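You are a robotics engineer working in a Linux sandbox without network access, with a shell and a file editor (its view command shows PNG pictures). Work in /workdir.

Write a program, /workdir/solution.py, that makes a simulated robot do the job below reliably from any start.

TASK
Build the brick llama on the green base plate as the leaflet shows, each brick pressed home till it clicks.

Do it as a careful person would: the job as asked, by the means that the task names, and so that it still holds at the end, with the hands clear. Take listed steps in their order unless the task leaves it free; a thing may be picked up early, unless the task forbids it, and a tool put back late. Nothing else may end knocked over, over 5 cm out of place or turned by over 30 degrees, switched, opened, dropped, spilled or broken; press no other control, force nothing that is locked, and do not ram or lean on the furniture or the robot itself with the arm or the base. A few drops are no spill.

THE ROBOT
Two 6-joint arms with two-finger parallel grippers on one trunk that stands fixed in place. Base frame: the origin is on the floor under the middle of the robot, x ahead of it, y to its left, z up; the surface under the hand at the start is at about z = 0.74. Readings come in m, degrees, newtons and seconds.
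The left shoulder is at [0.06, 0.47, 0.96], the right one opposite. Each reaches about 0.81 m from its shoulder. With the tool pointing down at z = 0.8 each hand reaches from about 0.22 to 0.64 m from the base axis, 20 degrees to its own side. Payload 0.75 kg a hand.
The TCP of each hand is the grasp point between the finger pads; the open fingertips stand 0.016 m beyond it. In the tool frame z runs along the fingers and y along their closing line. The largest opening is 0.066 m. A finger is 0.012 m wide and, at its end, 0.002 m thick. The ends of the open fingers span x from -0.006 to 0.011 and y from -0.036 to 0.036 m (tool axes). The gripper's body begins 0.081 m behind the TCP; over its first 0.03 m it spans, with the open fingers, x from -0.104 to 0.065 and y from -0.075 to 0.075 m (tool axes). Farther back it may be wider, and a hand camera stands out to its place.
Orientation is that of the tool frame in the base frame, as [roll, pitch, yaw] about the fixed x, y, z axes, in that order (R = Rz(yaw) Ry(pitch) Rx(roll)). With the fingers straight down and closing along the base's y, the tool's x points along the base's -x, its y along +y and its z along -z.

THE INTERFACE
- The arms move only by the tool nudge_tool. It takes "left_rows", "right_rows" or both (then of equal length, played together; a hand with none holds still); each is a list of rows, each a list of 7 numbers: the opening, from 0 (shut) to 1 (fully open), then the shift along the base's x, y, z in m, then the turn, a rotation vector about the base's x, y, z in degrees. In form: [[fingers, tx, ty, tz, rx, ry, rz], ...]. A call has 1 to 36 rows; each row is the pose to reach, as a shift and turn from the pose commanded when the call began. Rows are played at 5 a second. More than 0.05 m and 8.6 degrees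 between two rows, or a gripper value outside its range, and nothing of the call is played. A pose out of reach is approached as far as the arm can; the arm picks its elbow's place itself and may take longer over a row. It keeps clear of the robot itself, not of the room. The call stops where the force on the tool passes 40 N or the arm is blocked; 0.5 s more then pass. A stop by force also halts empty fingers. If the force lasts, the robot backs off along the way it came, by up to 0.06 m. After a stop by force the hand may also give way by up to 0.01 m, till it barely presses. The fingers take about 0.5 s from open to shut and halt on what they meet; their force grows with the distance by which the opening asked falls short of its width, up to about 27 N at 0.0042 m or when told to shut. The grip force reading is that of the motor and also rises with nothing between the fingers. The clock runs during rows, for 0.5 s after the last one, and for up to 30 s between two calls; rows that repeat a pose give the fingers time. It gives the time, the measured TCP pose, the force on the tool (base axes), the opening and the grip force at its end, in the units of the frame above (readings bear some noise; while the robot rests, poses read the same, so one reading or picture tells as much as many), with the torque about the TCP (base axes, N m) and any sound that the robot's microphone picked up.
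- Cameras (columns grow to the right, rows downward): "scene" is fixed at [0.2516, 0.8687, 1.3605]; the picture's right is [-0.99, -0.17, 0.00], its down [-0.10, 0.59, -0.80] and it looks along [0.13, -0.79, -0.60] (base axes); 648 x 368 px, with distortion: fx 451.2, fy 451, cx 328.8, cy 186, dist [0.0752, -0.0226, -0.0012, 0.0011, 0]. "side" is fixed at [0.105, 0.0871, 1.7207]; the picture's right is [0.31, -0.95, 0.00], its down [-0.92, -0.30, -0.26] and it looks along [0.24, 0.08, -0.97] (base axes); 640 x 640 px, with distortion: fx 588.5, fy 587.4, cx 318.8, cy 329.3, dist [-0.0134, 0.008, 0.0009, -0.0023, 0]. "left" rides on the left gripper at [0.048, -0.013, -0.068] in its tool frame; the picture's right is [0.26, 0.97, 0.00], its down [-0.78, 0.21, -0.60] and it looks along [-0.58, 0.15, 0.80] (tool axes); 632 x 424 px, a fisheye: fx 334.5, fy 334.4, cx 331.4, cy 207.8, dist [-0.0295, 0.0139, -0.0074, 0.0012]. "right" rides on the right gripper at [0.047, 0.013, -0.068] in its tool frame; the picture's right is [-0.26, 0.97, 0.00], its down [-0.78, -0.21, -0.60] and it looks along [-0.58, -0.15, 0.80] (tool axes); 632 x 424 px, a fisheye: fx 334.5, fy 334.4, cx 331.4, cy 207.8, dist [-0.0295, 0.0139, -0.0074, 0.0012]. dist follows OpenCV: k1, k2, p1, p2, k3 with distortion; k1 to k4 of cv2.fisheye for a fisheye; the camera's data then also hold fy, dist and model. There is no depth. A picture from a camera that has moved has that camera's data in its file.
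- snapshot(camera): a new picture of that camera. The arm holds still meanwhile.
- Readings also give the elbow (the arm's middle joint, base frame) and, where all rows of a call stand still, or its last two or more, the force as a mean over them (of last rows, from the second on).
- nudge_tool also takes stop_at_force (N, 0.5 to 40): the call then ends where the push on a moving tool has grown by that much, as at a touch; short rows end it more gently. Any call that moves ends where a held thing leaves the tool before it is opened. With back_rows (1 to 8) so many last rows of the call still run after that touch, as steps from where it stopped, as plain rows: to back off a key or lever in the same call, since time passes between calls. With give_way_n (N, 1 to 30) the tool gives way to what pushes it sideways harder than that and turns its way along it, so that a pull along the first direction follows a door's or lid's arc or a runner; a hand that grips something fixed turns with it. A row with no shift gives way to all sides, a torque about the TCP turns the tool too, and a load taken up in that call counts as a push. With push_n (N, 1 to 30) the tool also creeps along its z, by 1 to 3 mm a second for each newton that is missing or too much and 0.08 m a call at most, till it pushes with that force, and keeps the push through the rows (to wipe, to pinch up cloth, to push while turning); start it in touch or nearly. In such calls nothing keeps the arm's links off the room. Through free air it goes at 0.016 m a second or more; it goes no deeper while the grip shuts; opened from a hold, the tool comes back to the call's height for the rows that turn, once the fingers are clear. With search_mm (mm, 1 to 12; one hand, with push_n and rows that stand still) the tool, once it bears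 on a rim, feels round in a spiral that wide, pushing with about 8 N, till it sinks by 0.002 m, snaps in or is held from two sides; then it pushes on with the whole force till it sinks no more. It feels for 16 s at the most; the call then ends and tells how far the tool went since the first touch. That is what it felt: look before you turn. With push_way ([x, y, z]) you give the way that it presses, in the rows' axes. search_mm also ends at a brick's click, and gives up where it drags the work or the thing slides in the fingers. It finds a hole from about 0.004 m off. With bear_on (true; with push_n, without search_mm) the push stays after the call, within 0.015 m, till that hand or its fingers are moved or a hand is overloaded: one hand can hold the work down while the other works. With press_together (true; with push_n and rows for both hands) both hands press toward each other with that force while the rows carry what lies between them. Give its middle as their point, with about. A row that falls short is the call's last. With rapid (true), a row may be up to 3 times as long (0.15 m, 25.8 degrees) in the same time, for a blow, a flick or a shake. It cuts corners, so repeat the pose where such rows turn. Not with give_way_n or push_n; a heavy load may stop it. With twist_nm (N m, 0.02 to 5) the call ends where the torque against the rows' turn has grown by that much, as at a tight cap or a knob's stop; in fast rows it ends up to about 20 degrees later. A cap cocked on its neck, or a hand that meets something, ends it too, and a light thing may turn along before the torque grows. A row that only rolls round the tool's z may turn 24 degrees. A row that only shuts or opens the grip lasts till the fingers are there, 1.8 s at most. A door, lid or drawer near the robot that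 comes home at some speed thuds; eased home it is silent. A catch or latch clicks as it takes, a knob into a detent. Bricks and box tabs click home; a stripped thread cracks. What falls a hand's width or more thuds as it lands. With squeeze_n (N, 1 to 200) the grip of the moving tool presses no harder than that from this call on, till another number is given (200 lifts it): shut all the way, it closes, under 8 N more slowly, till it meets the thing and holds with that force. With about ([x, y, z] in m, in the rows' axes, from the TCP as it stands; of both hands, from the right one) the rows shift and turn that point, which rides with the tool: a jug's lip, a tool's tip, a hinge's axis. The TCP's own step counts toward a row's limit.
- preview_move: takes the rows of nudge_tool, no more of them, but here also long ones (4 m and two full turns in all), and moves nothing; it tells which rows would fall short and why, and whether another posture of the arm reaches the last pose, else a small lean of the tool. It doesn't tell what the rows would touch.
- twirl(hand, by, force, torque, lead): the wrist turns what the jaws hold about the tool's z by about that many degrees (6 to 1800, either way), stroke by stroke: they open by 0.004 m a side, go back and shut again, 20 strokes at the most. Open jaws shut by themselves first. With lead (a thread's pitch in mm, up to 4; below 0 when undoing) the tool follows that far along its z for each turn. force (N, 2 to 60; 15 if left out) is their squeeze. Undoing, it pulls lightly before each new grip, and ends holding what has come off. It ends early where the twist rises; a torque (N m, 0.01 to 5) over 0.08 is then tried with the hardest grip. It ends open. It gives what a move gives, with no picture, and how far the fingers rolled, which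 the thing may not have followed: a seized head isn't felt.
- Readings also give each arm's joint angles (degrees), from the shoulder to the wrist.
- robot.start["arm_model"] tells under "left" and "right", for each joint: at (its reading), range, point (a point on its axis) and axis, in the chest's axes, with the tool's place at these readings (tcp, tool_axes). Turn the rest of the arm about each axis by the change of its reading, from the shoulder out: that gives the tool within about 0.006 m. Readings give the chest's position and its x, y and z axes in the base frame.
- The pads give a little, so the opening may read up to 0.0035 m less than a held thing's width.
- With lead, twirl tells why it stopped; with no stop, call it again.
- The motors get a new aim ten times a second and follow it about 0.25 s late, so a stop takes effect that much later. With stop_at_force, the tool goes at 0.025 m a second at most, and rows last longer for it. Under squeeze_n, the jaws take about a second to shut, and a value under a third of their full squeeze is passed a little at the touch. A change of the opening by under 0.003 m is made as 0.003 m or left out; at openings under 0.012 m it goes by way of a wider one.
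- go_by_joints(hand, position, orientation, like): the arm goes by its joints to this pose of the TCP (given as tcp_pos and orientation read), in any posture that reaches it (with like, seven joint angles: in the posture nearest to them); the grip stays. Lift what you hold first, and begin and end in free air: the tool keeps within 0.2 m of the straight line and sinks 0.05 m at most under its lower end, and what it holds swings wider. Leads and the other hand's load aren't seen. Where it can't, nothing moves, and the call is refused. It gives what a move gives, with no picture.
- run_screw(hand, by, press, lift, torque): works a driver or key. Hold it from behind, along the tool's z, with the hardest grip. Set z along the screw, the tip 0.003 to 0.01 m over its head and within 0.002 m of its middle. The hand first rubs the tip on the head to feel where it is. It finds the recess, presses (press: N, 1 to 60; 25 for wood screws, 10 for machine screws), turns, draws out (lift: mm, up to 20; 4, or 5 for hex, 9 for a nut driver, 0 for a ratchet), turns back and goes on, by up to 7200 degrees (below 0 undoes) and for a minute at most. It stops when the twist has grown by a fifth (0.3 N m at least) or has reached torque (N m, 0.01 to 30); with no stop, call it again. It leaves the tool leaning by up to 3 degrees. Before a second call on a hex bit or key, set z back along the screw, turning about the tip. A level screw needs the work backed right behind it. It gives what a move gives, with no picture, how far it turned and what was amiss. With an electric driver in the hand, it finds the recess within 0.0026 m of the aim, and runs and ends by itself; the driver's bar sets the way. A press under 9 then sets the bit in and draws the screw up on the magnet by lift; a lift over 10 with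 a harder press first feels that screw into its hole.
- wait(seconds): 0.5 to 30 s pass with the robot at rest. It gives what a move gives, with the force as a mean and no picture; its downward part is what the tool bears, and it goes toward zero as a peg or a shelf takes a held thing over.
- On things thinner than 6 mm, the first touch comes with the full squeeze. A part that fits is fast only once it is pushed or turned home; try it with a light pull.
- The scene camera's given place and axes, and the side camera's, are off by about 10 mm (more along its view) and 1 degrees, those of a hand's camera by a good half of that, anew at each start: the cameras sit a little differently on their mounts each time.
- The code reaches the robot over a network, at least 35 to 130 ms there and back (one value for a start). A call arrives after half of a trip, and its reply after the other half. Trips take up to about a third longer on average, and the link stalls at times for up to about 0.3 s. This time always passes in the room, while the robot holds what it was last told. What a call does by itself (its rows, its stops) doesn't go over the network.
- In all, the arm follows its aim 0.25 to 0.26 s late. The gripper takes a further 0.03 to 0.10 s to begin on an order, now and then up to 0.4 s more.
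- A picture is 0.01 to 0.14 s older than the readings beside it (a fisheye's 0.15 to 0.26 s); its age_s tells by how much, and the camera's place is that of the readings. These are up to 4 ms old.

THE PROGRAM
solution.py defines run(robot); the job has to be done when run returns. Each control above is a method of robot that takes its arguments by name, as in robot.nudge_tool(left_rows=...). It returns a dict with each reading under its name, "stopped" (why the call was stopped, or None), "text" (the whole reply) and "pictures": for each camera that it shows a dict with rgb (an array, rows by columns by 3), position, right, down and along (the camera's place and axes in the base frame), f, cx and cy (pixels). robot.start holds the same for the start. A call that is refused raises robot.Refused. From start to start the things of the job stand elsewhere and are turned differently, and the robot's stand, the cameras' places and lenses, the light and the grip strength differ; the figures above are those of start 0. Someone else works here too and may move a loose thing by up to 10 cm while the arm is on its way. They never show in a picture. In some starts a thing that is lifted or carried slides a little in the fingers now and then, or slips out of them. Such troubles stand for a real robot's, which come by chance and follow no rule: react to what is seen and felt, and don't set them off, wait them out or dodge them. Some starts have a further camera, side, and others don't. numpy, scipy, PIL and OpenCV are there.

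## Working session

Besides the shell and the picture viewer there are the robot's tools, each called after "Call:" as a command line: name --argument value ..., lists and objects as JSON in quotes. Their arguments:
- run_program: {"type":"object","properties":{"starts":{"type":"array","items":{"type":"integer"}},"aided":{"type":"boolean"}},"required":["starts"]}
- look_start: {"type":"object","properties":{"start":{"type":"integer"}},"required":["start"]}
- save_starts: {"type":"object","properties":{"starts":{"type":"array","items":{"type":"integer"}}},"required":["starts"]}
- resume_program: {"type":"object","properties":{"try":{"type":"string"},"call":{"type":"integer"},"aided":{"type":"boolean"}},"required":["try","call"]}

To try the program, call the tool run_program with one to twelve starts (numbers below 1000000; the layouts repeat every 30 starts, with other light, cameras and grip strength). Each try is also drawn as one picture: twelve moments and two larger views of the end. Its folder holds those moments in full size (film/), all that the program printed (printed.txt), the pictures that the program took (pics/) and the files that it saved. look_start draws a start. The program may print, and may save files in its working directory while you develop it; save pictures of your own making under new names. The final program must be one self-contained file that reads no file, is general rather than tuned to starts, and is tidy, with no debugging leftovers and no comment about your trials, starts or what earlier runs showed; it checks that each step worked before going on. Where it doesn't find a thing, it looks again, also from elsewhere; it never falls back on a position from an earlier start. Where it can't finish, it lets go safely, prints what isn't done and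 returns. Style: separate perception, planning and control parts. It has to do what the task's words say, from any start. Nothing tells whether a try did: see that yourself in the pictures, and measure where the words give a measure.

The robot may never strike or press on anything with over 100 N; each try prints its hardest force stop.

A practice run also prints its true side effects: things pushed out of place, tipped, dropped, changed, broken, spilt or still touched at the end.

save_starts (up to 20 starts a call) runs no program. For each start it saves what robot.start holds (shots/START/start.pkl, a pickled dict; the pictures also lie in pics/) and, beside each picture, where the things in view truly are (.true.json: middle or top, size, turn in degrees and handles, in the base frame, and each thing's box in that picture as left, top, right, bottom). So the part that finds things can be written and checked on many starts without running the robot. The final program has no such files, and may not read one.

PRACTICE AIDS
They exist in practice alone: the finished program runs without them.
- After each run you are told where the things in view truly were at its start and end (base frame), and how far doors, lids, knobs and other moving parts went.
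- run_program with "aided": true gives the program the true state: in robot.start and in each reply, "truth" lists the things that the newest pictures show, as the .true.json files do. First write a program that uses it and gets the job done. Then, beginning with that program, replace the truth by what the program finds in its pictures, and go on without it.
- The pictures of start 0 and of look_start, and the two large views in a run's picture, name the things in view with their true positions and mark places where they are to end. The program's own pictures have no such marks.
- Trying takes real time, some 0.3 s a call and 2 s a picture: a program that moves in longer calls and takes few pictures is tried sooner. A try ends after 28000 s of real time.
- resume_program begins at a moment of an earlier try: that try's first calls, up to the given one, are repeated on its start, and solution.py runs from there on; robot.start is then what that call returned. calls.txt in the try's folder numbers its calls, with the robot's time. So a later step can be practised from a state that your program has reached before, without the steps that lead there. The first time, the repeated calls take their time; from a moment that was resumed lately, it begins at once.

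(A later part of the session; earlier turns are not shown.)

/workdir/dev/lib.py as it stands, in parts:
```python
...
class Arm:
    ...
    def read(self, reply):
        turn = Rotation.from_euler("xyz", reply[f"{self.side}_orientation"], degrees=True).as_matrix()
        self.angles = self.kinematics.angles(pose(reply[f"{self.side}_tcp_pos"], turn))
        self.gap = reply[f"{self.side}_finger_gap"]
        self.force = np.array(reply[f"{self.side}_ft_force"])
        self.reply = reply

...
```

```bash
cd /workdir && cat src/c_fit.py src/f_scene.py
```

```text
# =============================================================================
# Perception
# =============================================================================

def sample(image, pixels):
    """The image's values at fractional pixels; zero outside it."""
    flat = pixels.reshape(-1, 2).astype(np.float32)
    padded = np.r_[flat, np.zeros((1024 - len(flat) % 1024, 2), np.float32)].reshape(-1, 1024, 2)
    values = cv2.remap(image, padded, None, cv2.INTER_LINEAR, borderMode=cv2.BORDER_CONSTANT)
    return values.reshape(-1, *image.shape[2:])[:len(flat)].reshape(pixels.shape[:-1] + image.shape[2:])


def hidden(points, eye, planes, margin=-0.3 * MM):
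    """Which points a convex solid, grown by the margin, hides from the eye."""
    here = points @ planes[:, :3].T + planes[:, 3] - margin
    there = planes[:, :3] @ eye + planes[:, 3] - margin
    with np.errstate(divide="ignore", invalid="ignore"):
        crossing = here / (here - there)
    enters = np.where(here > 0, np.where(there < 0, crossing, 2), 0).max(1)
    leaves = np.where((here <= 0) & (there > 0), crossing, 1).min(1)
    return enters < leaves


def facing(outline, eye):
    """The part of an outline that its own thing does not hide from the eye."""
    sight = unit(eye - outline.points)
    outward, axial = ((v * sight).sum(1) for v in (outline.outward, np.cross(outline.outward, outline.tangents)))
    clear = np.select([outline.kinds == FOOT, outline.kinds == HOLE, outline.kinds == LIMB],
                      [outward > 0.25, abs(axial) > 0.25, abs(outward) < 0.09], True)
    for planes in outline.solids:
        clear[clear] = ~hidden(outline.points[clear], eye, planes)
    return outline.only(clear)


def camera_pose(data):
    return pose(data["position"], rotvec(np.array([data["right"], data["down"], data["along"]]).T))


# Colours as red, blue and brightness against the play board's, in the terms of hue_of: plain, in shade and in glare.
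PALETTE = {"board": [(0, 0, 0)], "black": [(0.23, -0.20, -0.45)], "teal": [(-0.40, -0.20, 0)],
           "green": [(-0.66, -0.73, -0.10)], "red": [(1.30, -0.21, -0.32)],
           "white": [(0.23, -0.22, 0.06), (0.21, -0.20, -0.12)], "beige": [(0.33, -0.47, 0), (0.30, -0.43, -0.16)],
           "pink": [(0.70, 0.02, -0.04), (0.80, -0.02, -0.20)], "yellow": [(0.57, -1.35, -0.05), (0.50, -0.85, -0.08)],
           "brown": [(0.54, -0.41, -0.27), (0.37, -0.22, -0.38), (0.40, -0.24, -0.16)]}
COLOUR_NAMES = np.array([name for name, hues in PALETTE.items() for _ in hues])
COLOUR_HUES = np.concatenate(list(PALETTE.values()))


def hue_of(rgb):
    red, green, blue = np.moveaxis(np.log(np.asarray(rgb, float) + 8), -1, 0)
    return np.stack([red - green, blue - green, 0.3 * green], -1)


def board_hue(data):
    """The hue of the blue play board, which tells the camera's colour cast."""
    hues = hue_of(np.asarray(data["rgb"])[::4, ::4]).reshape(-1, 3)
    hue = np.array([-0.28, 0.2, 1.42])
    for width in (0.2, 0.12):
        alike = hues[norm(hues - hue) < width]
        hue = np.median(alike, 0) if len(alike) > 200 else hue
    return hue


class Picture:
    """A picture of a hand's fisheye camera, taken from a pose, with the solids that are in the way."""

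    def __init__(self, data, eye, blockers=(), cast=None):
        self.focal = np.array([data["f"], data["fy"]])
        self.centre = np.array([data["cx"], data["cy"]])
        self.distortion = np.r_[np.array(data["dist"])[::-1], 1]
        self.image = cv2.GaussianBlur(np.asarray(data["rgb"], np.float32), (0, 0), 0.7)
        self.size = np.array(self.image.shape[1::-1])
        self.eye = eye
        self.blockers = list(blockers)
        self.cast = board_hue(data) if cast is None else cast

    def behind(self, solids):
        """The same picture with more in the way."""
        other = copy.copy(self)
        other.blockers = self.blockers + list(solids)
        return other

    def colours(self, rgb):
        return COLOUR_NAMES[norm((hue_of(rgb) - self.cast)[..., None, :] - COLOUR_HUES).argmin(-1)]

    def colours_at(self, points):
        return self.colours(sample(self.image, self.project(points)))

    def project(self, points):
        local = (points - self.eye[:3, 3]) @ self.eye[:3, :3]
        radius = np.hypot(local[..., 0], local[..., 1]) + 1e-12
        angle = np.minimum(np.arctan2(radius, local[..., 2]), 1.4)
        scale = angle * np.polyval(self.distortion, angle * angle) / radius
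        return local[..., :2] * scale[..., None] * self.focal + self.centre

    def rays(self, pixels):
        offset = (pixels - self.centre) / self.focal
        angle = bent = norm(offset) + 1e-12
        for _ in range(8):
            angle = bent / np.polyval(self.distortion, angle * angle)
        local = np.concatenate([offset * (np.sin(angle) / bent)[..., None], np.cos(angle)[..., None]], -1)
        return local @ self.eye[:3, :3].T

    def on_plane(self, pixels, z):
        rays = self.rays(pixels)
        return self.eye[:3, 3] + rays * ((z - self.eye[2, 3]) / np.minimum(rays[..., 2], -1e-3))[..., None]

    def shows(self, points, margin=1 * MM):
        """Which points are in the frame and not behind a blocker."""
        pixels = self.project(points)
        clear = ((pixels > 4) & (pixels < self.size - 5)).all(-1)
        for planes in self.blockers:
            clear[clear] = ~hidden(points[clear], self.eye[:3, 3], planes, margin)
        return clear

    def visible(self, outline, place):
        """The part of an outline that can be seen when its thing is at that place."""
        seen = facing(outline, apply(inv(place), self.eye[:3, 3]))
        return seen.only(self.shows(apply(place, seen.points)))

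    def across(self, outline, place):
        """The pixels of an outline and the directions across its edges there, pointing outward."""
        pixels = self.project(apply(place, outline.points))
        along = unit(self.project(apply(place, outline.points + 1e-4 * outline.tangents)) - pixels)
        out = self.project(apply(place, outline.points + 1e-4 * outline.outward)) - pixels
        normals = along[..., ::-1] * [-1, 1]
        return pixels, normals * np.where((out * normals).sum(-1) < 0, -1, 1)[..., None]

    def find_edges(self, pixels, normals, kinds, reach):
        """How far along each normal the picture's nearest strong edge lies, and its clearness from 0 to 1."""
        steps = np.arange(-reach - 1, reach + 1.01, 0.5)
        line = pixels[:, None] + steps[None, :, None] * normals[:, None]
        aside = (normals[:, ::-1] * [-1, 1])[:, None]
        profile = sum(sample(self.image, line + k * aside) for k in (-1, 0, 1)) / 3
        profile /= profile.mean((1, 2), keepdims=True) + 20
        strength = edge_strength(profile[:, 2:] - profile[:, :-2], kinds[:, None])
        steps = steps[2:-2]
        before, here, after = strength[:, :-2], strength[:, 1:-1], strength[:, 2:]
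        peaks = np.where((here >= before) & (here > after), np.maximum(here, 0), 0)
        best = np.arange(len(pixels)), np.argmax(peaks * np.exp(-(steps / reach) ** 2), 1)
        curve = np.minimum(before[best] - 2 * here[best] + after[best], -1e-6)
        offsets = steps[best[1]] + np.clip(0.25 * (before[best] - after[best]) / curve, -0.5, 0.5)
        return offsets, clearness(peaks[best])


def edge_strength(change, kinds):
    """A hole is darker than what is around it and a stud's rim is brighter; other edges may be either."""
    brighter = change.mean(-1)
    return np.where(kinds == HOLE, brighter, np.where(kinds == RIM, -brighter, np.sqrt((change ** 2).mean(-1))))


def clearness(strength):
    strength = np.maximum(strength, 0)
    return strength ** 2 / (strength ** 2 + 0.04 ** 2)


EDGE_TRUST = np.array([1.0, 1.0, 0.6, 0.3, 1.0])
CHANCE = 0.3


@dataclass
class Fit:
    """Where an outline fits, how sure that is, and how well each of its visible points agrees."""

    place: np.ndarray
    information: np.ndarray
    seen: Outline
    agreement: np.ndarray

    def quality(self, which=slice(None)):
        trust = EDGE_TRUST[self.seen.kinds[which]]
        return float(trust @ self.agreement[which] / (trust.sum() + 3))

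    def evidence(self):
        return float(EDGE_TRUST[self.seen.kinds] @ (self.agreement - CHANCE))


def spread(shift, height, tilt, turn):
    """The information matrix of a guess that is off by about these mm and degrees."""
    return np.diag(np.r_[np.array([shift, shift, height]) * MM, np.array([tilt, tilt, turn]) * DEG] ** -2.0)


def claims(pixels, normals, kinds, offsets):
    """The share that each point of an outline has in the edge that it found; a nearer point takes it away."""
    found = pixels + offsets[:, None] * normals
    pairs = KDTree(pixels).query_pairs(10, output_type="ndarray")
    own, other = np.r_[pairs, pairs[:, ::-1]].T
    step = found[own] - pixels[other]
    across = abs((step * normals[other]).sum(1))
    rival = (abs((normals[own] * normals[other]).sum(1)) > 0.9) & (norm(step) ** 2 - across ** 2 < 6 ** 2)
    rival &= (kinds[other] != FOOT) & (kinds[own] + kinds[other] != HOLE + RIM)
    taken = np.bincount(own, rival & (across < abs(offsets[own]) - 0.5), len(pixels)) > 0
    shared = np.bincount(own, rival * ~taken[other] * np.exp(-(norm(found[own] - found[other]) / 3) ** 2), len(pixels))
    return ~taken / (1 + shared)


def fit_outline(views, guess, prior, reaches=(6, 4, 3, 2, 2)):
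    """Moves a guessed pose till the outline lies on the edges of the pictures; views are (picture, outline)."""
    place = guess
    for reach in reaches:
        found = []
        for picture, outline in views:
            seen = picture.visible(outline, place)
            pixels, normals = picture.across(seen, place)
            offsets, clear = picture.find_edges(pixels, normals, seen.kinds, reach)
            trust = clear * EDGE_TRUST[seen.kinds] * claims(pixels, normals, seen.kinds, offsets)
            found.append((picture, seen, normals, (pixels * normals).sum(1) + offsets, clear, trust))
        for width in (0.5, 0.33, 0.25):
            information, pull, agreement = prior.copy(), prior @ difference(place, guess), []
            for picture, seen, normals, goal, clear, trust in found:
                points = apply(place, seen.points)
                at, *nudged = [(picture.project(points + 1e-5 * step) * normals).sum(1)
                               for step in (np.zeros(3), *place[:3, :3].T)]
                slope = (np.array(nudged) - at).T * 1e5
                tolerance = np.hypot(width * reach, 0.2 * MM * norm(slope))
                slope = np.c_[slope, np.cross(seen.points, slope)]
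                error = goal - at
                weight = trust / (1 + (error / tolerance) ** 2) ** 2 / (reach / 2) ** 2
                information += slope.T @ (slope * weight[:, None])
                pull += slope.T @ (weight * error)
                agreement.append(clear * np.exp(-error ** 2))
            step = np.linalg.solve(information, pull)
            place = place @ pose(step[:3], step[3:])
    seen = found[0][1] if len(found) == 1 else Outline.joined([entry[1] for entry in found])
    return Fit(place, information, seen, np.concatenate(agreement))


def fit_among(picture, outline, expected, guesses, prior):
    """The best fit that starts from the expected pose or from the most promising of a stack of guesses."""
    seen = picture.visible(outline, expected)
    seen = seen.only(slice(None, None, len(seen.points) // 250 + 1))
    _, normals = picture.across(seen, expected)
    pixels = picture.project(apply(guesses, seen.points))
    soft = cv2.GaussianBlur(picture.image, (0, 0), 1.3)
    outer, inner = (sample(soft, pixels + step * normals) for step in (2, -2))
    change = (outer - inner) / ((outer + inner).mean(-1, keepdims=True) + 40)
    scores = clearness(edge_strength(change, seen.kinds)) @ EDGE_TRUST[seen.kinds]
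    starts = [expected, *guesses[np.argsort(-scores)[:2]]]
    return max((fit_outline([(picture, outline)], start, prior) for start in starts), key=Fit.evidence)


def fit_mount(shots, nominal):
    """The camera's pose on the hand, from pictures of the dark fingers; shots are (picture data, gap)."""
    views = [(Picture(data, nominal), finger_outline(gap)) for data, gap in shots]
    steps = np.arange(-14, 14.1, 2) * MM
    shifts = grid(steps, steps, steps)
    places = np.tile(np.eye(4), (len(shifts), 1, 1))
    places[:, :3, 3] = shifts
    score = -(norm(shifts) / (60 * MM)) ** 2
    for picture, outline in views:
        pixels, normals = picture.across(outline.only(slice(None, None, 2)), places)
        light = np.log(picture.image.max(2) + 10)
        score += np.clip(sample(light, pixels + 6 * normals) - sample(light, pixels - 6 * normals), -0.5, 0.5).mean(1)
    fits = [fit_outline(views, places[i], spread(5, 5, 0.5, 0.5), (8, 5, 3, 2, 2)) for i in np.argsort(-score)[:6]]
    best = max(fits, key=Fit.quality)
    return inv(best.place) @ nominal, best.quality()


CLOTH_Z = 0.784
BULKY_Z = 0.820


def board_planes(points):
    """Upright planes round points that are given by x and y."""
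    return np.insert(hull_planes(points), 2, 0, axis=1)


class Scene:
    """What is known of the table: the loose bricks, the plate with what is built on it, the board, the leaflet."""

    CELL = 4 * MM

    def __init__(self):
        self.loose = []
        self.built = []
        self.plate = None
        self.plate_seen = False
        self.board = board_planes(grid(*AREA.T))
        self.leaflet_x = 0.62
        self.heights = np.full((1, 1), BULKY_Z)

    @property
    def to_do(self):
        return LLAMA[len(self.built):]

    def missing(self):
        """The kinds of brick of which fewer are known, and not merely guessed, than are still needed."""
        return list(Counter(step.kind for step in self.to_do) - Counter(t.kind for t in self.loose if t.evidence))

    def model(self, built=None):
        """The plate and the bricks on it, as shapes with their poses."""
        parts = [] if self.plate is None else model_parts(self.built if built is None else built)
        return [(shape, self.plate @ place) for shape, place in parts]

    def on_board(self, points, margin):
        return outside(points * [1, 1, 0], self.board) < -margin

    def height_under(self, points):
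        """How high the things beside the board may stand under these points."""
        cells = np.clip(((points[:, :2] - AREA[0]) / self.CELL).astype(int), 0, np.array(self.heights.shape) - 1)
        return self.heights[tuple(cells.T)]

    def map_table(self, pictures):
        """Finds the blue board, the leaflet's foot where the board passes out of sight, and bulky bystanders."""
        xs, ys = (np.arange(low, high + 0.05, self.CELL) for low, high in AREA.T)
        cells = grid(xs, ys, [BOARD_Z])
        seen, blue, bulky, cloth = np.zeros((4, len(cells)), bool)
        for picture in pictures:
            rgb = sample(picture.image, picture.project(cells))
            clear = picture.shows(cells) & (norm(cells - picture.eye[:3, 3]) < 0.45)
            blue |= clear & (norm(hue_of(rgb) - picture.cast) < 0.14)
            colours = picture.colours(rgb)
            bulky |= clear & np.isin(colours, ("board", "yellow", "green"))
            cloth |= clear & (colours == "teal")
            seen |= clear

        def blobs(mask, size):
            return cv2.morphologyEx(mask.reshape(len(xs), -1).astype(np.uint8), cv2.MORPH_OPEN, np.ones((size, size)))

        count, labels = cv2.connectedComponents(blobs(blue, 3), connectivity=4)
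        if count < 2:
            return
        board = labels == 1 + np.bincount(labels.ravel())[1:].argmax()
        columns = board[:, board.sum(0) > 0.5 * board.sum(0).max()]
        self.leaflet_x = xs[-1] - np.median(columns[::-1].argmax(0)) * self.CELL
        front = cells[board.ravel() & (cells[:, 0] < self.leaflet_x), :2]
        self.board = board_planes(front)
        beside = ~self.on_board(cells, -20 * MM) & (cells[:, 0] < self.leaflet_x)
        high = cv2.dilate(blobs(bulky & beside, 8), np.ones((9, 9)))
        low = cv2.dilate(blobs((cloth | ~seen) & beside, 6), np.ones((19, 19))) & beside.reshape(high.shape)
        self.heights = np.select([high > 0, low > 0], [BULKY_Z, CLOTH_Z], BOARD_Z)

    def gap_to_model(self, thing):
        """How far the inside of a brick is from the plate and the llama; negative where they would overlap."""
        filling = apply(thing.place, thing.kind.shape.filling)
        return min((outside(apply(inv(place), filling), shape.planes).min() for shape, place in self.model()), default=1)

    def lies_on_model(self, thing):
        return thing.middle[2] > BOARD_Z + 10 * MM + PLATE_HEIGHT / 2 and self.gap_to_model(thing) < 10 * MM

    def plausible(self, thing):
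        needed = 0.4 if thing.upright or self.on_board(thing.middle, 0) else 0.6
        return (thing.quality > needed and thing.evidence > 18 and thing.view > 0.12 and thing.middle[2] > TABLE_Z
                and AREA[0, 0] < thing.middle[0] < self.leaflet_x and self.gap_to_model(thing) > -1 * MM)

    def masked(self, picture):
        """The picture with the plate and the bricks on it counted as in the way."""
        return picture.behind(shape.planes @ inv(place) for shape, place in self.model())

    def learn(self, picture, found):
        """Takes in and gives back the bricks of a picture; drops known ones that it plainly shows to be gone."""
        for old in list(self.loose):
            filling = apply(old.place, old.kind.shape.filling)
            others = [t.planes for t in self.loose if not t.overlaps(old)]
            if picture.shows(filling).mean() > 0.5 and norm(old.middle - picture.eye[:3, 3]) < 0.3:
                again = refined(picture, fitted(picture, old.kind, old.place))
                found = found + [again]
                if again.quality < 0.4 and again.view > 0.4:
                    found += find_things(picture, [old.kind], old.middle, 0.03 + old.kind.shape.half[0])
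                if again.quality < 0.2 and again.view > 0.4 and picture.behind(others).shows(filling).mean() > 0.7:
                    self.loose.remove(old)
        new = apart(filter(self.plausible, found), lambda thing: thing.evidence)
        self.loose = apart(new + self.loose, lambda t: t.evidence * t.view * (1 if t in new else 0.7))
        return new

    def look_over(self, picture, centre, radius, fallen=()):
        """Learns the bricks in a square of the table; the kinds under fallen may lie on a side or on the llama."""
        kinds = list({step.kind: None for step in self.to_do})
        found = find_things(self.masked(picture), kinds, centre, radius, fallen)
        if fallen and self.plate_seen and norm(self.plate[:2, 3] - centre[:2]) < radius + 0.05:
            found += self.strays(picture, fallen)
        return self.learn(self.masked(picture), found)

    def strays(self, picture, kinds):
        """Bricks of these kinds that have come down on the plate or on the llama."""
        model, found = fit_model(picture, self.built, self.plate), []
        for layer in range(self.built[-1].layer + 2 if self.built else 1):
            floor = self.plate[2, 3] + PLATE_HEIGHT + STUD_HEIGHT + layer * BRICK_HEIGHT
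            found += find_things(self.masked(picture), kinds, self.plate[:3, 3], 0.11, kinds, floor)
        return [thing for thing in found if self.lies_on_model(thing) and not covers(picture, thing, model)]

    def locate_plate(self, pictures, guesses):
        """Finds the plate near one of the guesses; tells whether it did."""
        fit = find_model(pictures, self.built, guesses)
        if fit.quality() > 0.4 and fit.evidence() > 30:
            self.plate, self.plate_seen = fit.place, True
            return True
        return False

    def track_plate(self, picture):
        """Follows the plate in a close picture; tells whether it is still there. A mere glimpse counts for little."""
        outline = model_outline(self.built)
        glimpse = len(picture.visible(outline, self.plate).points) < 100
        if glimpse:
            fit = fit_outline([(picture, outline)], self.plate, spread(0.7, 0.5, 0.2, 0.4), (3, 2, 2))
        else:
            fit = fit_model(picture, self.built, self.plate)
        if fit.quality() > 0.35:
            self.plate = fit.place
        return glimpse or fit.quality() > 0.35

    def search_plate(self, picture):
        """Looks for the plate all over a picture; tells whether it was found."""
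        overhead = Overhead(picture, np.maximum(picture.eye[:2, 3] - 0.25, AREA[0]),
                            np.minimum(picture.eye[:2, 3] + 0.25, AREA[1]), BOARD_Z)
        green = overhead.clear & (picture.colours(overhead.image) == PLATE.colour)
        green[int((self.leaflet_x - overhead.low[0]) / MM):] = False
        if green.sum() < 1500:
            return False
        middle = overhead.low + np.median(np.argwhere(green), 0) * MM
        matches = overhead.search(PLATE.shape, middle, 60 * MM)[:2]
        return self.locate_plate([picture], [place @ turn for _, place in matches for turn in PLATE.shape.alike()])

    def absent(self, picture):
        """The steps whose bricks a picture of the llama ought to show and does not."""
        fit = find_model([picture], self.built, [self.plate])
        parts = [fit.seen.owners == number + 1 for number in range(len(self.built))]
        return [step for step, part in zip(self.built, parts) if part.sum() > 30 and fit.quality(part) < 0.2]
```

```bash
cd /workdir && cat src/b_kit.py src/d_detect.py
```

```text
# =============================================================================
# The kit: shapes of the bricks, the leaflet's llama and the robot's hand
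# =============================================================================

PITCH = 16 * MM
BRICK_HEIGHT = 19.2 * MM
PLATE_HEIGHT = 6.4 * MM
STUD_HEIGHT = 4.0 * MM
STUD_RADIUS = 4.63 * MM
HOLE_RADIUS = 2.89 * MM
WALL = 3.0 * MM
TUBE_RADII = 4.6 * MM, 6.5 * MM
SLOPE_LIP = 7.3 * MM
TABLE_Z = 0.740
BOARD_Z = 0.746

# Sorts of edge: a plain one, a stud's hole, rim and foot, and a round wall's limb, which shows only in silhouette.
EDGE, HOLE, RIM, FOOT, LIMB = range(5)


@dataclass(eq=False)
class Outline:
    """Points on the edges of a thing, and the convex solids that may hide them."""

    points: np.ndarray
    tangents: np.ndarray
    outward: np.ndarray
    kinds: np.ndarray
    owners: np.ndarray
    solids: list = field(default_factory=list)

    @classmethod
    def of(cls, points, tangents, outward, kind):
        spread = [np.broadcast_to(v, points.shape) for v in (tangents, outward)]
        return cls(points, *spread, np.full(len(points), kind), np.zeros(len(points), int))

    @classmethod
    def line(cls, a, b, kind=EDGE, outward=(0, 0, 0), spacing=2.5 * MM):
        count = max(1, int(norm(b - a) / spacing))
        share = (np.arange(count)[:, None] + 0.5) / count
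        return cls.of(a + share * (b - a), unit(b - a), outward, kind)

    @classmethod
    def ring(cls, centre, radius, count, kind):
        angle = np.arange(count) * 2 * np.pi / count
        out = np.c_[np.cos(angle), np.sin(angle), 0 * angle]
        return cls.of(centre + radius * out, np.cross(UP, out), out, kind)

    @classmethod
    def joined(cls, pieces):
        columns = zip(*[(p.points, p.tangents, p.outward, p.kinds, p.owners + i) for i, p in enumerate(pieces)])
        return cls(*map(np.concatenate, columns), [s for p in pieces for s in p.solids])

    def moved(self, by):
        turn = by[:3, :3].T
        return Outline(apply(by, self.points), self.tangents @ turn, self.outward @ turn, self.kinds,
                       self.owners, [s @ inv(by) for s in self.solids])

    def only(self, which):
        return Outline(self.points[which], self.tangents[which], self.outward[which], self.kinds[which],
                       self.owners[which], self.solids)


class Shape:
    """A brick with its origin under its middle and x along its length; a slope falls toward +x."""

    def __init__(self, length, width, form="box"):
        self.form = form
        self.height = PLATE_HEIGHT if form == "plate" else BRICK_HEIGHT
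        self.half = np.array([length, width]) * PITCH / 2 - (0.45 if form == "round" else 0.27) * MM
        self.turns = 1 if form == "slope" else 4 if length == width else 2
        cells = grid(np.arange(length) - (length - 1) / 2, np.arange(width) - (width - 1) / 2) * PITCH
        cells = cells[cells[:, 0] < 0] if form == "slope" else cells
        self.studs = np.c_[cells, np.full(len(cells), self.height)]
        self.corners, pieces = self.cylinder() if form == "round" else self.prism()
        for stud in self.studs:
            top = stud + STUD_HEIGHT * UP
            pieces += [Outline.ring(top, HOLE_RADIUS, 10, HOLE), Outline.ring(top, STUD_RADIUS, 12, RIM),
                       Outline.ring(stud, STUD_RADIUS, 12, FOOT)]
        pieces += [] if form == "plate" else self.underside(length, width)
        self.planes = hull_planes(self.corners)
        self.solid = np.r_[self.corners, self.studs + STUD_HEIGHT * UP]
        self.outline = Outline.joined(pieces)
        self.outline.owners[:] = 0
        self.outline.solids = [self.planes]
        self.sketch = self.outline.only(slice(None, None, 2))
        self.middle = self.height / 2 * UP
        self.box = grid(*np.c_[-self.half, self.half], [0, self.height + STUD_HEIGHT])
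        inner = grid(*[np.linspace(3 * MM - h, h - 3 * MM, int(h / (3 * MM))) for h in self.half],
                     np.linspace(3 * MM, self.height - 2 * MM, 3))
        self.filling = inner[outside(inner, self.planes) < -1.5 * MM]

    def cylinder(self):
        rings = [Outline.ring(z * UP, self.half[0], 36, EDGE) for z in (0, self.height)]
        limbs = [Outline.line(low, high, LIMB, unit(low)) for low, high in zip(*(ring.points for ring in rings))]
        return np.concatenate([ring.points[::2] for ring in rings]), rings + limbs

    def prism(self):
        (a, b), h = self.half, self.height
        front = [(a, SLOPE_LIP), (0, h)] if self.form == "slope" else [(a, h)]
        profile = [(-a, 0), (a, 0), *front, (-a, h)]
        corners = np.array([[x, y, z] for y in (-b, b) for x, z in profile])
        n = len(profile)
        pairs = [pair for i in range(n) for pair in ((i, (i + 1) % n), (n + i, n + (i + 1) % n), (i, n + i))]
        return corners, [Outline.line(corners[i], corners[j]) for i, j in pairs]

    def underside(self, length, width):
        """The inner edge of the wall, and the tubes between the studs' places."""
        corners = np.c_[(self.half - WALL) * [[1, 1], [-1, 1], [-1, -1], [1, -1]], np.zeros(4)]
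        wall = [Outline.line(a, b) for a, b in zip(corners, np.roll(corners, 1, 0))] * (self.form != "round")
        tubes = grid(np.arange(1, length) - length / 2, np.arange(1, width) - width / 2, [0]) * PITCH
        return wall + [Outline.ring(tube, radius, 14, kind) for tube in tubes
                       for radius, kind in zip(TUBE_RADII, (HOLE, RIM))]

    def alike(self):
        """The turns after which the brick looks the same."""
        return [flat_pose(0, 0, 0, 2 * np.pi * k / self.turns) for k in range(self.turns)]

    def turned_like(self, place, other):
        """Of the poses that look like place, the one that is turned most like the other."""
        return max((place @ turn for turn in self.alike()), key=lambda p: (p[:3, :3] * other[:3, :3]).sum())

    def resting(self, turn):
        """The pose of the brick, so turned, with its middle over the origin and its lowest point at z = 0."""
        lowest = (self.solid @ turn[2]).min()
        return pose(np.r_[-turn[:2] @ self.middle, -lowest], turn)

    def settled(self, place):
        """Where on the board the brick comes to lie when it is let go at that place: on the face under its middle."""
        rests = [rest @ turn for rest in (np.eye(4), *self.fallen()) for turn in self.alike()]
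        rest = max(rests, key=lambda rest: rest[2, :3] @ place[2, :3] / apply(rest, self.middle)[2])
        up = place[:3, :3] @ rest[2, :3]
        turn = rot(unit(np.cross(up, UP)) * np.arccos(min(up[2], 1))) @ place[:3, :3]
        return shifted(self.resting(turn), np.r_[apply(place, self.middle)[:2], BOARD_Z])

    def fallen(self):
        """The ways in which the brick can lie on a side or on its studs."""
        turns = [(90, 0, 0), (180, 0, 0)] + [(0, -90, 0)] * (self.turns < 4)
        turns += [(-90, 0, 0), (0, 143, 0)] * (self.form == "slope")
        return [self.resting(rot(np.array(turn) * DEG)) for turn in turns]


SHAPES = {"2x2": Shape(2, 2), "2x3": Shape(3, 2), "2x6": Shape(6, 2), "1x2": Shape(2, 1),
          "slope": Shape(2, 2, "slope"), "round": Shape(2, 2, "round"), "plate": Shape(10, 4, "plate")}


@dataclass(frozen=True)
class Kind:
    colour: str
    form: str

    @property
    def shape(self):
        return SHAPES[self.form]

    def __str__(self):
        return f"{self.colour} {self.form}"


@dataclass(frozen=True)
class Step:
    """A brick of the llama: its middle in studs from the plate's tail end, its layer and its turn.

    It is held that many studs along its length from its middle, over what bears it, and goes onto so many studs.
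    On the overhanging neck, the push is slanted by some degrees toward the tail so that it levers nothing off.
    """

    kind: Kind
    middle: float
    layer: int
    degrees: int = 0
    held_at: float = 0
    studs: int = 4
    slant: int = 0

    @property
    def place(self):
        return flat_pose((self.middle - 5) * PITCH, 0, PLATE_HEIGHT + self.layer * BRICK_HEIGHT, self.degrees * DEG)


PLATE = Kind("green", "plate")
LLAMA = [
    Step(Kind("brown", "2x2"), 6, 0), Step(Kind("brown", "2x2"), 2, 0),
    Step(Kind("white", "2x2"), 2, 1), Step(Kind("white", "2x2"), 6, 1),
    Step(Kind("white", "2x6"), 4, 2, studs=8),
    Step(Kind("red", "2x2"), 4, 3), Step(Kind("white", "slope"), 2, 3, 180, held_at=-0.3),
    Step(Kind("white", "2x3"), 6.5, 3, held_at=-0.5), Step(Kind("yellow", "round"), 4, 4),
    Step(Kind("pink", "2x2"), 7, 4, slant=6), Step(Kind("white", "2x2"), 7, 5, slant=8),
    Step(Kind("beige", "2x3"), 7.5, 6, held_at=-0.5, slant=8), Step(Kind("brown", "1x2"), 6.5, 7, 90, studs=2),
    Step(Kind("white", "slope"), 8, 7, held_at=-0.3, slant=14),
]
KINDS = list(dict.fromkeys(step.kind for step in LLAMA))


def model_parts(steps):
    """The plate and the bricks of these steps, as shapes with their poses on the plate."""
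    return [(PLATE.shape, np.eye(4))] + [(step.kind.shape, step.place) for step in steps]


def model_outline(steps):
    return Outline.joined([shape.outline.moved(place) for shape, place in model_parts(steps)])


# A finger in the tool frame, in mm, with y counted outward from its gripping face.
FINGER_EDGES = [((8.4, 0.4, 16), (-0.3, 0.3, 16), (0, -1, 0)),
                ((-0.3, 0.3, 16), (-13.6, 4.0, -20), (-1, -1, 0)),
                ((9.5, 2.5, 16), (16.5, 18.5, -20), (1, 1, 1))]
FINGER_SECTIONS = [(16, (-0.5, 9.5), (0, 2.5)), (-20, (-14, 17), (2.5, 18.5)), (-72, (-35, 34), (0, 43))]
FULL_GAP = 66 * MM
FINGERTIP = np.array([4.0, 0.0, 16.0]) * MM
# The rest of the hand as boxes, in mm: finger rail, brackets, camera and wrist.
HAND_BOXES = [((-40, 40), (-76, 76), (-130, -76)), ((-104, 65), (-32, 32), (-140, -81)),
              ((32, 66), (-28, 28), (-81, -58)), ((-40, 40), (-40, 40), (-240, -140))]


def at_finger(points_mm, gap, sign):
    return (np.asarray(points_mm, float) * MM + [0, gap / 2, 0]) * [1, sign, 1]


def finger_outline(gap):
    lines = [Outline.line(*at_finger([a, b], gap, sign), HOLE, np.multiply(out, [1, sign, 1]), 2 * MM)
             for sign in (-1, 1) for a, b, out in FINGER_EDGES]
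    return Outline.joined(lines)


def finger_solids(gap):
    sections = [grid(xs, ys, [z]) for z, xs, ys in FINGER_SECTIONS]
    return [hull_planes(at_finger(np.r_[a, b], gap, sign))
            for sign in (-1, 1) for a, b in zip(sections, sections[1:])]


def box_skin(ranges, spacing):
    """Points on the surface of a box that is given by its ranges along x, y and z."""
    points = grid(*[np.linspace(low, high, int((high - low) / spacing) + 2) for low, high in ranges])
    return points[(np.isclose(points, points.min(0)) | np.isclose(points, points.max(0))).any(1)]


@lru_cache
def hand_points(gap):
    """Points on the hand in the tool frame, each with the room that it is to keep around it."""
    heights, xs, ys = (np.array(column)[::-1] for column in zip(*FINGER_SECTIONS))
    finger = np.concatenate([grid(*[np.linspace(*[np.interp(z, heights, span[:, end]) for end in (0, 1)], count)
                                    for span, count in ((xs, 3), (ys, 2))], [z])
                             for z in (16, 12, 8, 4, 0, -6, -12, -20, -32, -45, -58, -72)])
    fingers = np.concatenate([at_finger(finger, gap, sign) for sign in (-1, 1)])
    body = np.concatenate([box_skin(box, 24) for box in HAND_BOXES]) * MM
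    points = np.r_[fingers, body]
    return points, np.interp(-points[:, 2], [0, 60 * MM], [0, 6 * MM])


AREA = np.array([[0.20, -0.42], [0.72, 0.58]])


class Overhead:
    """A picture redrawn from straight above, one pixel to the mm, for matching outlines against its edges."""

    WAYS = 16

    def __init__(self, picture, low, high, floor):
        self.picture, self.low, self.floor = picture, low, floor
        self.z = floor + BRICK_HEIGHT
        xs, ys = (np.arange(a, b, 0.5 * MM) for a, b in zip(low, high))
        points = grid(xs, ys, [self.z]).reshape(len(xs), len(ys), 3)
        self.image = cv2.pyrDown(sample(picture.image, picture.project(points)))
        rough = points[::8, ::8]
        clear = picture.shows(rough.reshape(-1, 3), 2 * MM).reshape(rough.shape[:2])
        self.clear = cv2.resize(clear.astype(np.float32), self.image.shape[1::-1]) > 0.99
        level = cv2.blur(self.image.mean(2), (7, 7))[..., None] + 20
        dx, dy = (cv2.Sobel(self.image, cv2.CV_32F, *order) / (6 * level) for order in ((0, 1), (1, 0)))
        xx, yy, xy = (dx * dx).mean(2), (dy * dy).mean(2), (dx * dy).mean(2)
        self.size = np.sqrt(xx + yy)
        self.way = 0.5 * np.arctan2(2 * xy, xx - yy)
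        self.way += np.pi * (np.cos(self.way) * dx.mean(2) + np.sin(self.way) * dy.mean(2) < 0)
        self.weight = clearness(self.size) * (self.size / (cv2.dilate(self.size, np.ones((3, 3))) + 1e-6)) ** 2
        self.responses = self.edge_responses()

    def edge_responses(self):
        """For each direction, where an edge brightens toward it, and then where one runs across it at all."""
        signed = [cv2.dilate(self.weight * np.maximum(np.cos(self.way - angle), 0) ** 6, np.ones((3, 3)))
                  for angle in (np.arange(self.WAYS) * 2 * np.pi / self.WAYS).astype(np.float32)]
        either = np.maximum(signed, np.roll(signed, self.WAYS // 2, 0))
        return np.concatenate([signed, either]).astype(np.float32) * self.clear - np.float32(CHANCE) * self.clear

    def spots(self):
        """Places with edges in more than one direction, the strongest first."""
        weight = self.weight * self.clear
        total, cos, sin = (cv2.GaussianBlur(weight * part, (0, 0), 9)
                           for part in (1, np.cos(2 * self.way), np.sin(2 * self.way)))
        busy = total - np.hypot(cos, sin)
        peaks = np.argwhere((busy == cv2.dilate(busy, np.ones((21, 21)))) & (busy > 0.03))
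        return self.low + peaks[np.argsort(-busy[tuple(peaks.T)])] * MM

    def flatten(self, points):
        eye = self.picture.eye[:3, 3]
        rays = points - eye
        return (eye[:2] + rays[:, :2] * ((self.z - eye[2]) / rays[:, 2:]) - self.low) / MM

    def match(self, shape, place, radius):
        """The best level shift of a brick from a place, by up to the radius, and its score."""
        seen = facing(shape.sketch, apply(inv(place), self.picture.eye[:3, 3])).moved(place)
        pixels = self.flatten(seen.points)
        along, out = (self.flatten(seen.points + 1e-4 * v) - pixels for v in (seen.tangents, seen.outward))
        normals = along[:, ::-1] * [-1, 1]
        flip = ((normals * out).sum(1) < 0) ^ (seen.kinds == RIM)
        ways = np.round((np.arctan2(normals[:, 1], normals[:, 0]) / np.pi + flip) * self.WAYS / 2).astype(int)
        maps = ways % self.WAYS + self.WAYS * ~np.isin(seen.kinds, (HOLE, RIM))
        steps = np.arange(-int(radius / MM), int(radius / MM) + 1, 2)
        rows, columns = (np.clip(np.round(pixels[:, k, None]).astype(int) + steps, 0, self.clear.shape[k] - 1)
                         for k in (0, 1))
        values = self.responses[maps[:, None, None], rows[:, :, None], columns[:, None, :]]
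        scores = np.tensordot(EDGE_TRUST[seen.kinds], values, 1)
        best = np.unravel_index(np.argmax(scores), scores.shape)
        return scores[best], shifted(place, np.r_[steps[list(best)] * MM, 0])

    def search(self, shape, spot, radius, rest=np.eye(4)):
        """The poses of a shape near a spot with their scores, the best first."""
        stride = min(10 * DEG, 2.5 * MM / norm(shape.half))
        span = 2 * np.pi / (shape.turns if abs(rest[2, 2]) > 0.99 else 1)
        yaws = np.linspace(0, span, int(span / stride), endpoint=False)
        matches = [self.match(shape, flat_pose(*spot, self.floor, yaw) @ rest, radius) for yaw in yaws]
        return sorted(matches, key=lambda match: -match[0])

    def colours_near(self, spot):
        row, column = ((spot - self.low) / MM).astype(int)
        window = np.s_[max(row - 14, 0):row + 15, max(column - 14, 0):column + 15]
        names, counts = np.unique(self.picture.colours(self.image[window][self.clear[window]]), return_counts=True)
        return set(names[counts > 50])


@dataclass(eq=False)
class Thing:
    """A brick or the plate as a picture showed it; view is 1 where it was seen whole, near and from above."""

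    kind: Kind
    place: np.ndarray
    quality: float = 1.0
    evidence: float = 0.0
    view: float = 1.0

    @property
    def middle(self):
        return apply(self.place, self.kind.shape.middle)

    @property
    def upright(self):
        return tilt_of(self.place) < 35 * DEG

    @property
    def planes(self):
        return self.kind.shape.planes @ inv(self.place)

    def gap_to(self, points):
        return outside(points, self.planes)

    def overlaps(self, other):
        if norm(self.middle - other.middle) > norm(self.kind.shape.half) + norm(other.kind.shape.half):
            return False
        level = shifted(other.place, (self.middle - other.middle) * UP)
        return (self.gap_to(apply(level, other.kind.shape.filling)) < 0).mean() > 0.08


def judged(picture, kind, fit):
    """A fit as a thing, weighed by how well its edges and its colour agree with the picture."""
    shape = kind.shape
    filling = apply(fit.place, shape.filling)
    clear = picture.shows(filling)
    colours = picture.colours_at(filling[clear])
    shade = min((colours == "black").sum(), len(colours) / 2)
    purity = (colours == kind.colour).sum() / max(len(colours) - shade, 1)
    trust = EDGE_TRUST[fit.seen.kinds]
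    evidence = fit.evidence() - trust.sum() * max(0.9 - purity, 0)
    sight = picture.eye[:3, 3] - fit.place[:3, 3]
    view = clear.mean() ** 2 * min(0.15 / norm(sight), 1) * min(unit(sight)[2] / 0.75, 1)
    return Thing(kind, fit.place, fit.quality() * np.interp(purity, [0, 0.9], [0.4, 1]), evidence, view)


def stands_out(picture, thing):
    """Whether what lies round a brick in the picture is mostly of another colour."""
    eye = picture.eye[:3, 3]
    around = apply(thing.place, box_skin(thing.kind.shape.box[[0, -1]].T + [-5 * MM, 5 * MM], 6 * MM))
    around = around[~hidden(2 * around - eye, eye, thing.planes, 2 * MM) & picture.shows(around)]
    return (picture.colours_at(around) != thing.kind.colour).sum() > 0.7 * len(around)


def covers(picture, thing, fit):
    """Whether a brick, if it were there, would hide edges of a fit that the picture plainly shows."""
    return fit.quality(hidden(apply(fit.place, fit.seen.points), picture.eye[:3, 3], thing.planes)) > 0.35


def fitted(picture, kind, place):
    """A roughly placed thing, fitted to the picture."""
    first = np.clip(3 * MM * picture.focal[0] / norm(place[:3, 3] - picture.eye[:3, 3]), 4, 10)
    turn = np.kron(np.eye(2), place[:3, :3])
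    fit = fit_outline([(picture, kind.shape.outline)], place, turn.T @ spread(3, 5, 5, 5) @ turn,
                      (first, 0.65 * first, 3, 2, 2))
    return judged(picture, kind, fit)


def refined(picture, thing):
    """A brick that fits only in part may stand tilted, as on the board's edge: the best fit of that sort."""
    if thing.kind == PLATE or not thing.upright or not 0.2 < thing.quality < 0.66:
        return thing
    shape, options = thing.kind.shape, []
    top = shape.studs.mean(0)
    sight = apply(thing.place, top) - picture.eye[:3, 3]
    for tilt in [0 * UP] + [13 * DEG * rot((0, 0, angle))[0] for angle in np.arange(8) * np.pi / 4]:
        place = pose(apply(thing.place, top), (0, 0, yaw_of(thing.place))) @ pose(turn=tilt) @ pose(-top)
        drop = TABLE_Z - apply(place, shape.corners)[:, 2].min()
        options.append(fitted(picture, thing.kind, shifted(place, sight * drop / sight[2])))
    best = fitted(picture, thing.kind, max(options, key=lambda option: option.evidence).place)
    return best if best.evidence > thing.evidence + 5 else thing


def find_things(picture, kinds, centre, radius, fallen=(), floor=BOARD_Z):
    """The things of these kinds in a square of the table; the kinds under fallen may also lie on a side."""
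    low, high = np.maximum(centre[:2] - radius, AREA[0]), np.minimum(centre[:2] + radius, AREA[1])
    if min(high - low) < 0.04:
        return []
    overhead = Overhead(picture, low, high, floor)
    upright = [(kind, np.eye(4)) for kind in kinds]
    lying = [(kind, rest) for kind in fallen for rest in kind.shape.fallen()]
    found = []
    for attitudes in (upright, lying):
        for spot in overhead.spots()[:40]:
            if any(t.quality > 0.55 and t.gap_to(np.r_[spot, t.middle[2]]) < 8 * MM for t in found):
                continue
            colours = overhead.colours_near(spot)
            guesses = [(*overhead.search(kind.shape, spot, norm(kind.shape.half) + 4 * MM, rest)[0], kind)
                       for kind, rest in attitudes if kind.colour in colours]
            guesses.sort(key=lambda guess: -guess[0])
            fits = [fitted(picture, kind, place) for score, place, kind in guesses[:5]
                    if score > max(0.4 * guesses[0][0], 0)]
            fits = [t for t in fits if t.upright or floor > BOARD_Z or t.evidence > 70 or stands_out(picture, t)]
            fits.sort(key=lambda thing: -thing.evidence)
            found += [refined(picture, thing) for thing in fits[:2]]
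    return apart([thing for thing in found if thing.evidence > 3], lambda thing: thing.evidence)


def apart(things, merit):
    """Of things that would fill the same room, the one with the most merit."""
    kept = []
    for thing in sorted(things, key=merit, reverse=True):
        if not any(other.overlaps(thing) or thing.overlaps(other) for other in kept):
            kept.append(thing)
    return kept


def fit_held(picture, kind, tool, expected):
    """A brick between the pads, where it may have slid along them or turned about their closing line."""
    pads = tool @ pose(FINGERTIP - [0, 0, 5 * MM])
    slides = grid(np.arange(-8, 9, 2) * MM, np.array([-1, 0, 1]) * MM, np.arange(-6, 9, 2) * MM,
                  [0], np.arange(-20, 21, 4) * DEG, [0])
    guesses = pads @ np.array([pose(slide[:3], slide[3:]) for slide in slides]) @ inv(pads) @ expected
    sizes = np.r_[3 * MM, 0.7 * MM, 3 * MM, 1 * DEG, 5 * DEG, (5 if kind.form == "round" else 1) * DEG]
    turn = np.kron(np.eye(2), tool[:3, :3].T @ expected[:3, :3])
    return fit_among(picture, kind.shape.outline, expected, guesses, turn.T @ np.diag(sizes ** -2.0) @ turn)


def fit_model(picture, built, expected):
    """The plate with the bricks on it, standing within a few mm of where it is expected."""
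    steps = np.arange(-4.5, 5, 1.5) * MM
    guesses = expected @ flat_poses(grid(steps, steps, [0], np.array([-2, 0, 2]) * DEG))
    return fit_among(picture, model_outline(built), expected, guesses, spread(3, 1.5, 0.5, 2))


def find_model(pictures, built, guesses):
    """The fit of the plate and its bricks that the pictures bear out best, up to some studs from a guess."""
    views = [(picture, model_outline(built)) for picture in pictures]

    def fit_at(place):
        return fit_outline(views, place, spread(2, 1.5, 0.5, 1.5), (4, 2, 2))

    best = max((fit_at(fit_model(pictures[0], built, guess).place) for guess in guesses), key=Fit.evidence)
    for _ in range(4):
        beside = [fit_at(best.place @ pose((x * PITCH, y * PITCH, 0))) for x, y in ((1, 0), (-1, 0), (0, 1), (0, -1))]
        better = max(beside, key=Fit.evidence)
        if better.evidence() < best.evidence() + 12:
            break
        best = better
    return best
```

```bash
cd /workdir && cat src/e_calibrate.py; awk 'length>120{print FILENAME": "FNR": "length}' src/*.py; cat > dev/unused.py <<'E'
import ast,re,sys
src=open('/workdir/dev/lib.py').read();t=ast.parse(src)
names=set()
for n in ast.walk(t):
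    if isinstance(n,(ast.FunctionDef,ast.ClassDef)): names.add(n.name)
    elif isinstance(n,ast.Name) and isinstance(n.ctx,ast.Store): names.add(n.id)
    elif isinstance(n,ast.Attribute) and isinstance(n.ctx,ast.Store): names.add(n.attr)
    elif isinstance(n,ast.alias): names.add(n.asname or n.name)
    elif isinstance(n,ast.arg): names.add(n.arg)
loads=set()
for n in ast.walk(t):
    if isinstance(n,ast.Name) and isinstance(n.ctx,ast.Load): loads.add(n.id)
    elif isinstance(n,ast.Attribute) and isinstance(n.ctx,ast.Load): loads.add(n.attr)
print('unused:',sorted(names-loads))
for f in ast.walk(t):
    if isinstance(f,ast.FunctionDef):
        st={n.id for n in ast.walk(f) if isinstance(n,ast.Name) and isinstance(n.ctx,ast.Store)}|{a.arg for a in f.args.args}
        ld={n.id for n in ast.walk(f) if isinstance(n,ast.Name) and isinstance(n.ctx,ast.Load)}
        if st-ld-{'_','self'}: print(f.name,st-ld-{'_'})
E
python3 dev/unused.py; cat dev/ed.py
```

```text
class Eye:
    """Where an arm's tool and camera truly are, given the angles that its motors read."""

    def __init__(self, kinematics, mount):
        self.kinematics = kinematics
        self.mount = mount
        self.errors = np.zeros(12)

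    @property
    def offsets(self):
        return self.errors[:6]

    def tool(self, angles):
        return self.kinematics.tool(angles + self.offsets)

    def camera(self, angles):
        return self.tool(angles) @ self.mount @ pose(self.errors[6:9], self.errors[9:])


@dataclass(eq=False)
class Shot:
    """A picture with the arm's readings, and the things found in it."""

    eye: Eye
    angles: np.ndarray
    picture: Picture
    things: list = field(default_factory=list)

    def correct(self):
        """Moves the picture and its things to where the eye's present errors put them."""
        change = self.eye.camera(self.angles) @ inv(self.picture.eye)
        self.picture.eye = change @ self.picture.eye
        self.picture.blockers = [planes @ inv(change) for planes in self.picture.blockers]
        for thing in self.things:
            thing.place = change @ thing.place


def landmarks_of(shots):
    """Groups the clear findings of the shots by thing, as lists of (number of the shot, thing, its place)."""
    findings = [(k, t) for k, shot in enumerate(shots) for t in shot.things if t.evidence > 15 and t.quality > 0.45]
    groups = []
    for k, thing in sorted(findings, key=lambda finding: -finding[1].evidence):
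        options = []
        for group in groups:
            _, first, there = group[0]
            if first.kind == thing.kind and all(k != other for other, _, _ in group):
                place = thing.kind.shape.turned_like(thing.place, there)
                step = difference(there, place)
                options.append((norm(step[:2]) / (35 * MM) + abs(step[5]) / (25 * DEG), group, place))
        misfit, group, place = min(options, key=lambda option: option[0], default=(2, None, None))
        if misfit < 1:
            group.append((k, thing, place))
        else:
            groups.append([(k, thing, thing.place)])
    return groups


def calibrate(shots):
    """Finds the joint and mount errors with which all shots show the same things, lying on the board."""
    eyes = list(dict.fromkeys(shot.eye for shot in shots))
    groups = landmarks_of(shots)
    if not groups:
        return np.inf
    sightings = [(k, n, thing.kind.shape.box[[0, 3, 5, 6]], place)
                 for n, group in enumerate(groups) for k, thing, place in group]
    which_shot, which_group, corners = (np.array([sighting[i] for sighting in sightings]) for i in range(3))
    rays = unit(np.array([apply(inv(shots[k].picture.eye) @ place, box) for k, _, box, place in sightings]))
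    error_size = np.tile(np.repeat([2 * DEG, 0.7 * MM, 0.3 * DEG], [6, 3, 3]), len(eyes))
    count = len(error_size)

    def misfit(values, width):
        for eye, errors in zip(eyes, values[:count].reshape(-1, 12)):
            eye.errors = errors
        marks = values[count:].reshape(-1, 6)
        turns = Rotation.from_euler("xyz", marks[:, 3:]).as_matrix()
        points = corners @ turns[which_group].transpose(0, 2, 1) + marks[which_group, None, :3]
        cameras = np.array([inv(shot.eye.camera(shot.angles)) for shot in shots])
        seen = (unit(apply(cameras[which_shot], points)) - rays).reshape(len(rays), -1) / 0.002
        lying = (marks[:, 2:5] - [BOARD_Z, 0, 0]) / [0.4 * MM, 0.5 * DEG, 0.5 * DEG]
        softened = [part / np.sqrt(1 + (norm(part)[:, None] / width) ** 2) for part in (seen, lying)]
        return np.r_[softened[0].ravel(), softened[1].ravel(), values[:count] / error_size]

    values = np.r_[np.concatenate([eye.errors for eye in eyes]),
                   np.ravel([(*group[0][2][:2, 3], BOARD_Z, 0, 0, yaw_of(group[0][2])) for group in groups])]
    for width in (100, 15, 4):
        values = least_squares(misfit, values, x_scale=0.01, max_nfev=8, args=(width,)).x
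    rest = misfit(values, np.inf)[:rays.size].reshape(len(rays), -1)
    for shot in shots:
        shot.correct()
    return np.median(norm(rest))
src/f_scene.py: 80: 121
src/g_plan.py: 158: 121
src/g_plan.py: 304: 123
src/g_plan.py: 322: 121
src/g_plan.py: 348: 123
src/g_plan.py: 375: 128
src/h_arm.py: 151: 122
src/i_build.py: 74: 123
src/i_build.py: 125: 125
src/i_build.py: 131: 126
src/i_build.py: 155: 128
src/i_build.py: 272: 121
src/i_build.py: 406: 123
unused: ['_', '__init__', '__str__', 'on_plane', 'wrap']
def sub(path,a,b,cnt=1):
    path='/workdir/src/'+path
    s=open(path).read();assert s.count(a)>=1,(path,a);open(path,'w').write(s.replace(a,b,cnt))
def cut(path,a,z,b):
    path='/workdir/src/'+path
    s=open(path).read();i=s.index(a);j=s.index(z,i) if z else len(s);open(path,'w').write(s[:i]+b+s[j:])
A,B,C,D,E,F,G,H,I='a_geometry.py b_kit.py c_fit.py d_detect.py e_calibrate.py f_scene.py g_plan.py h_arm.py i_build.py'.split()
```

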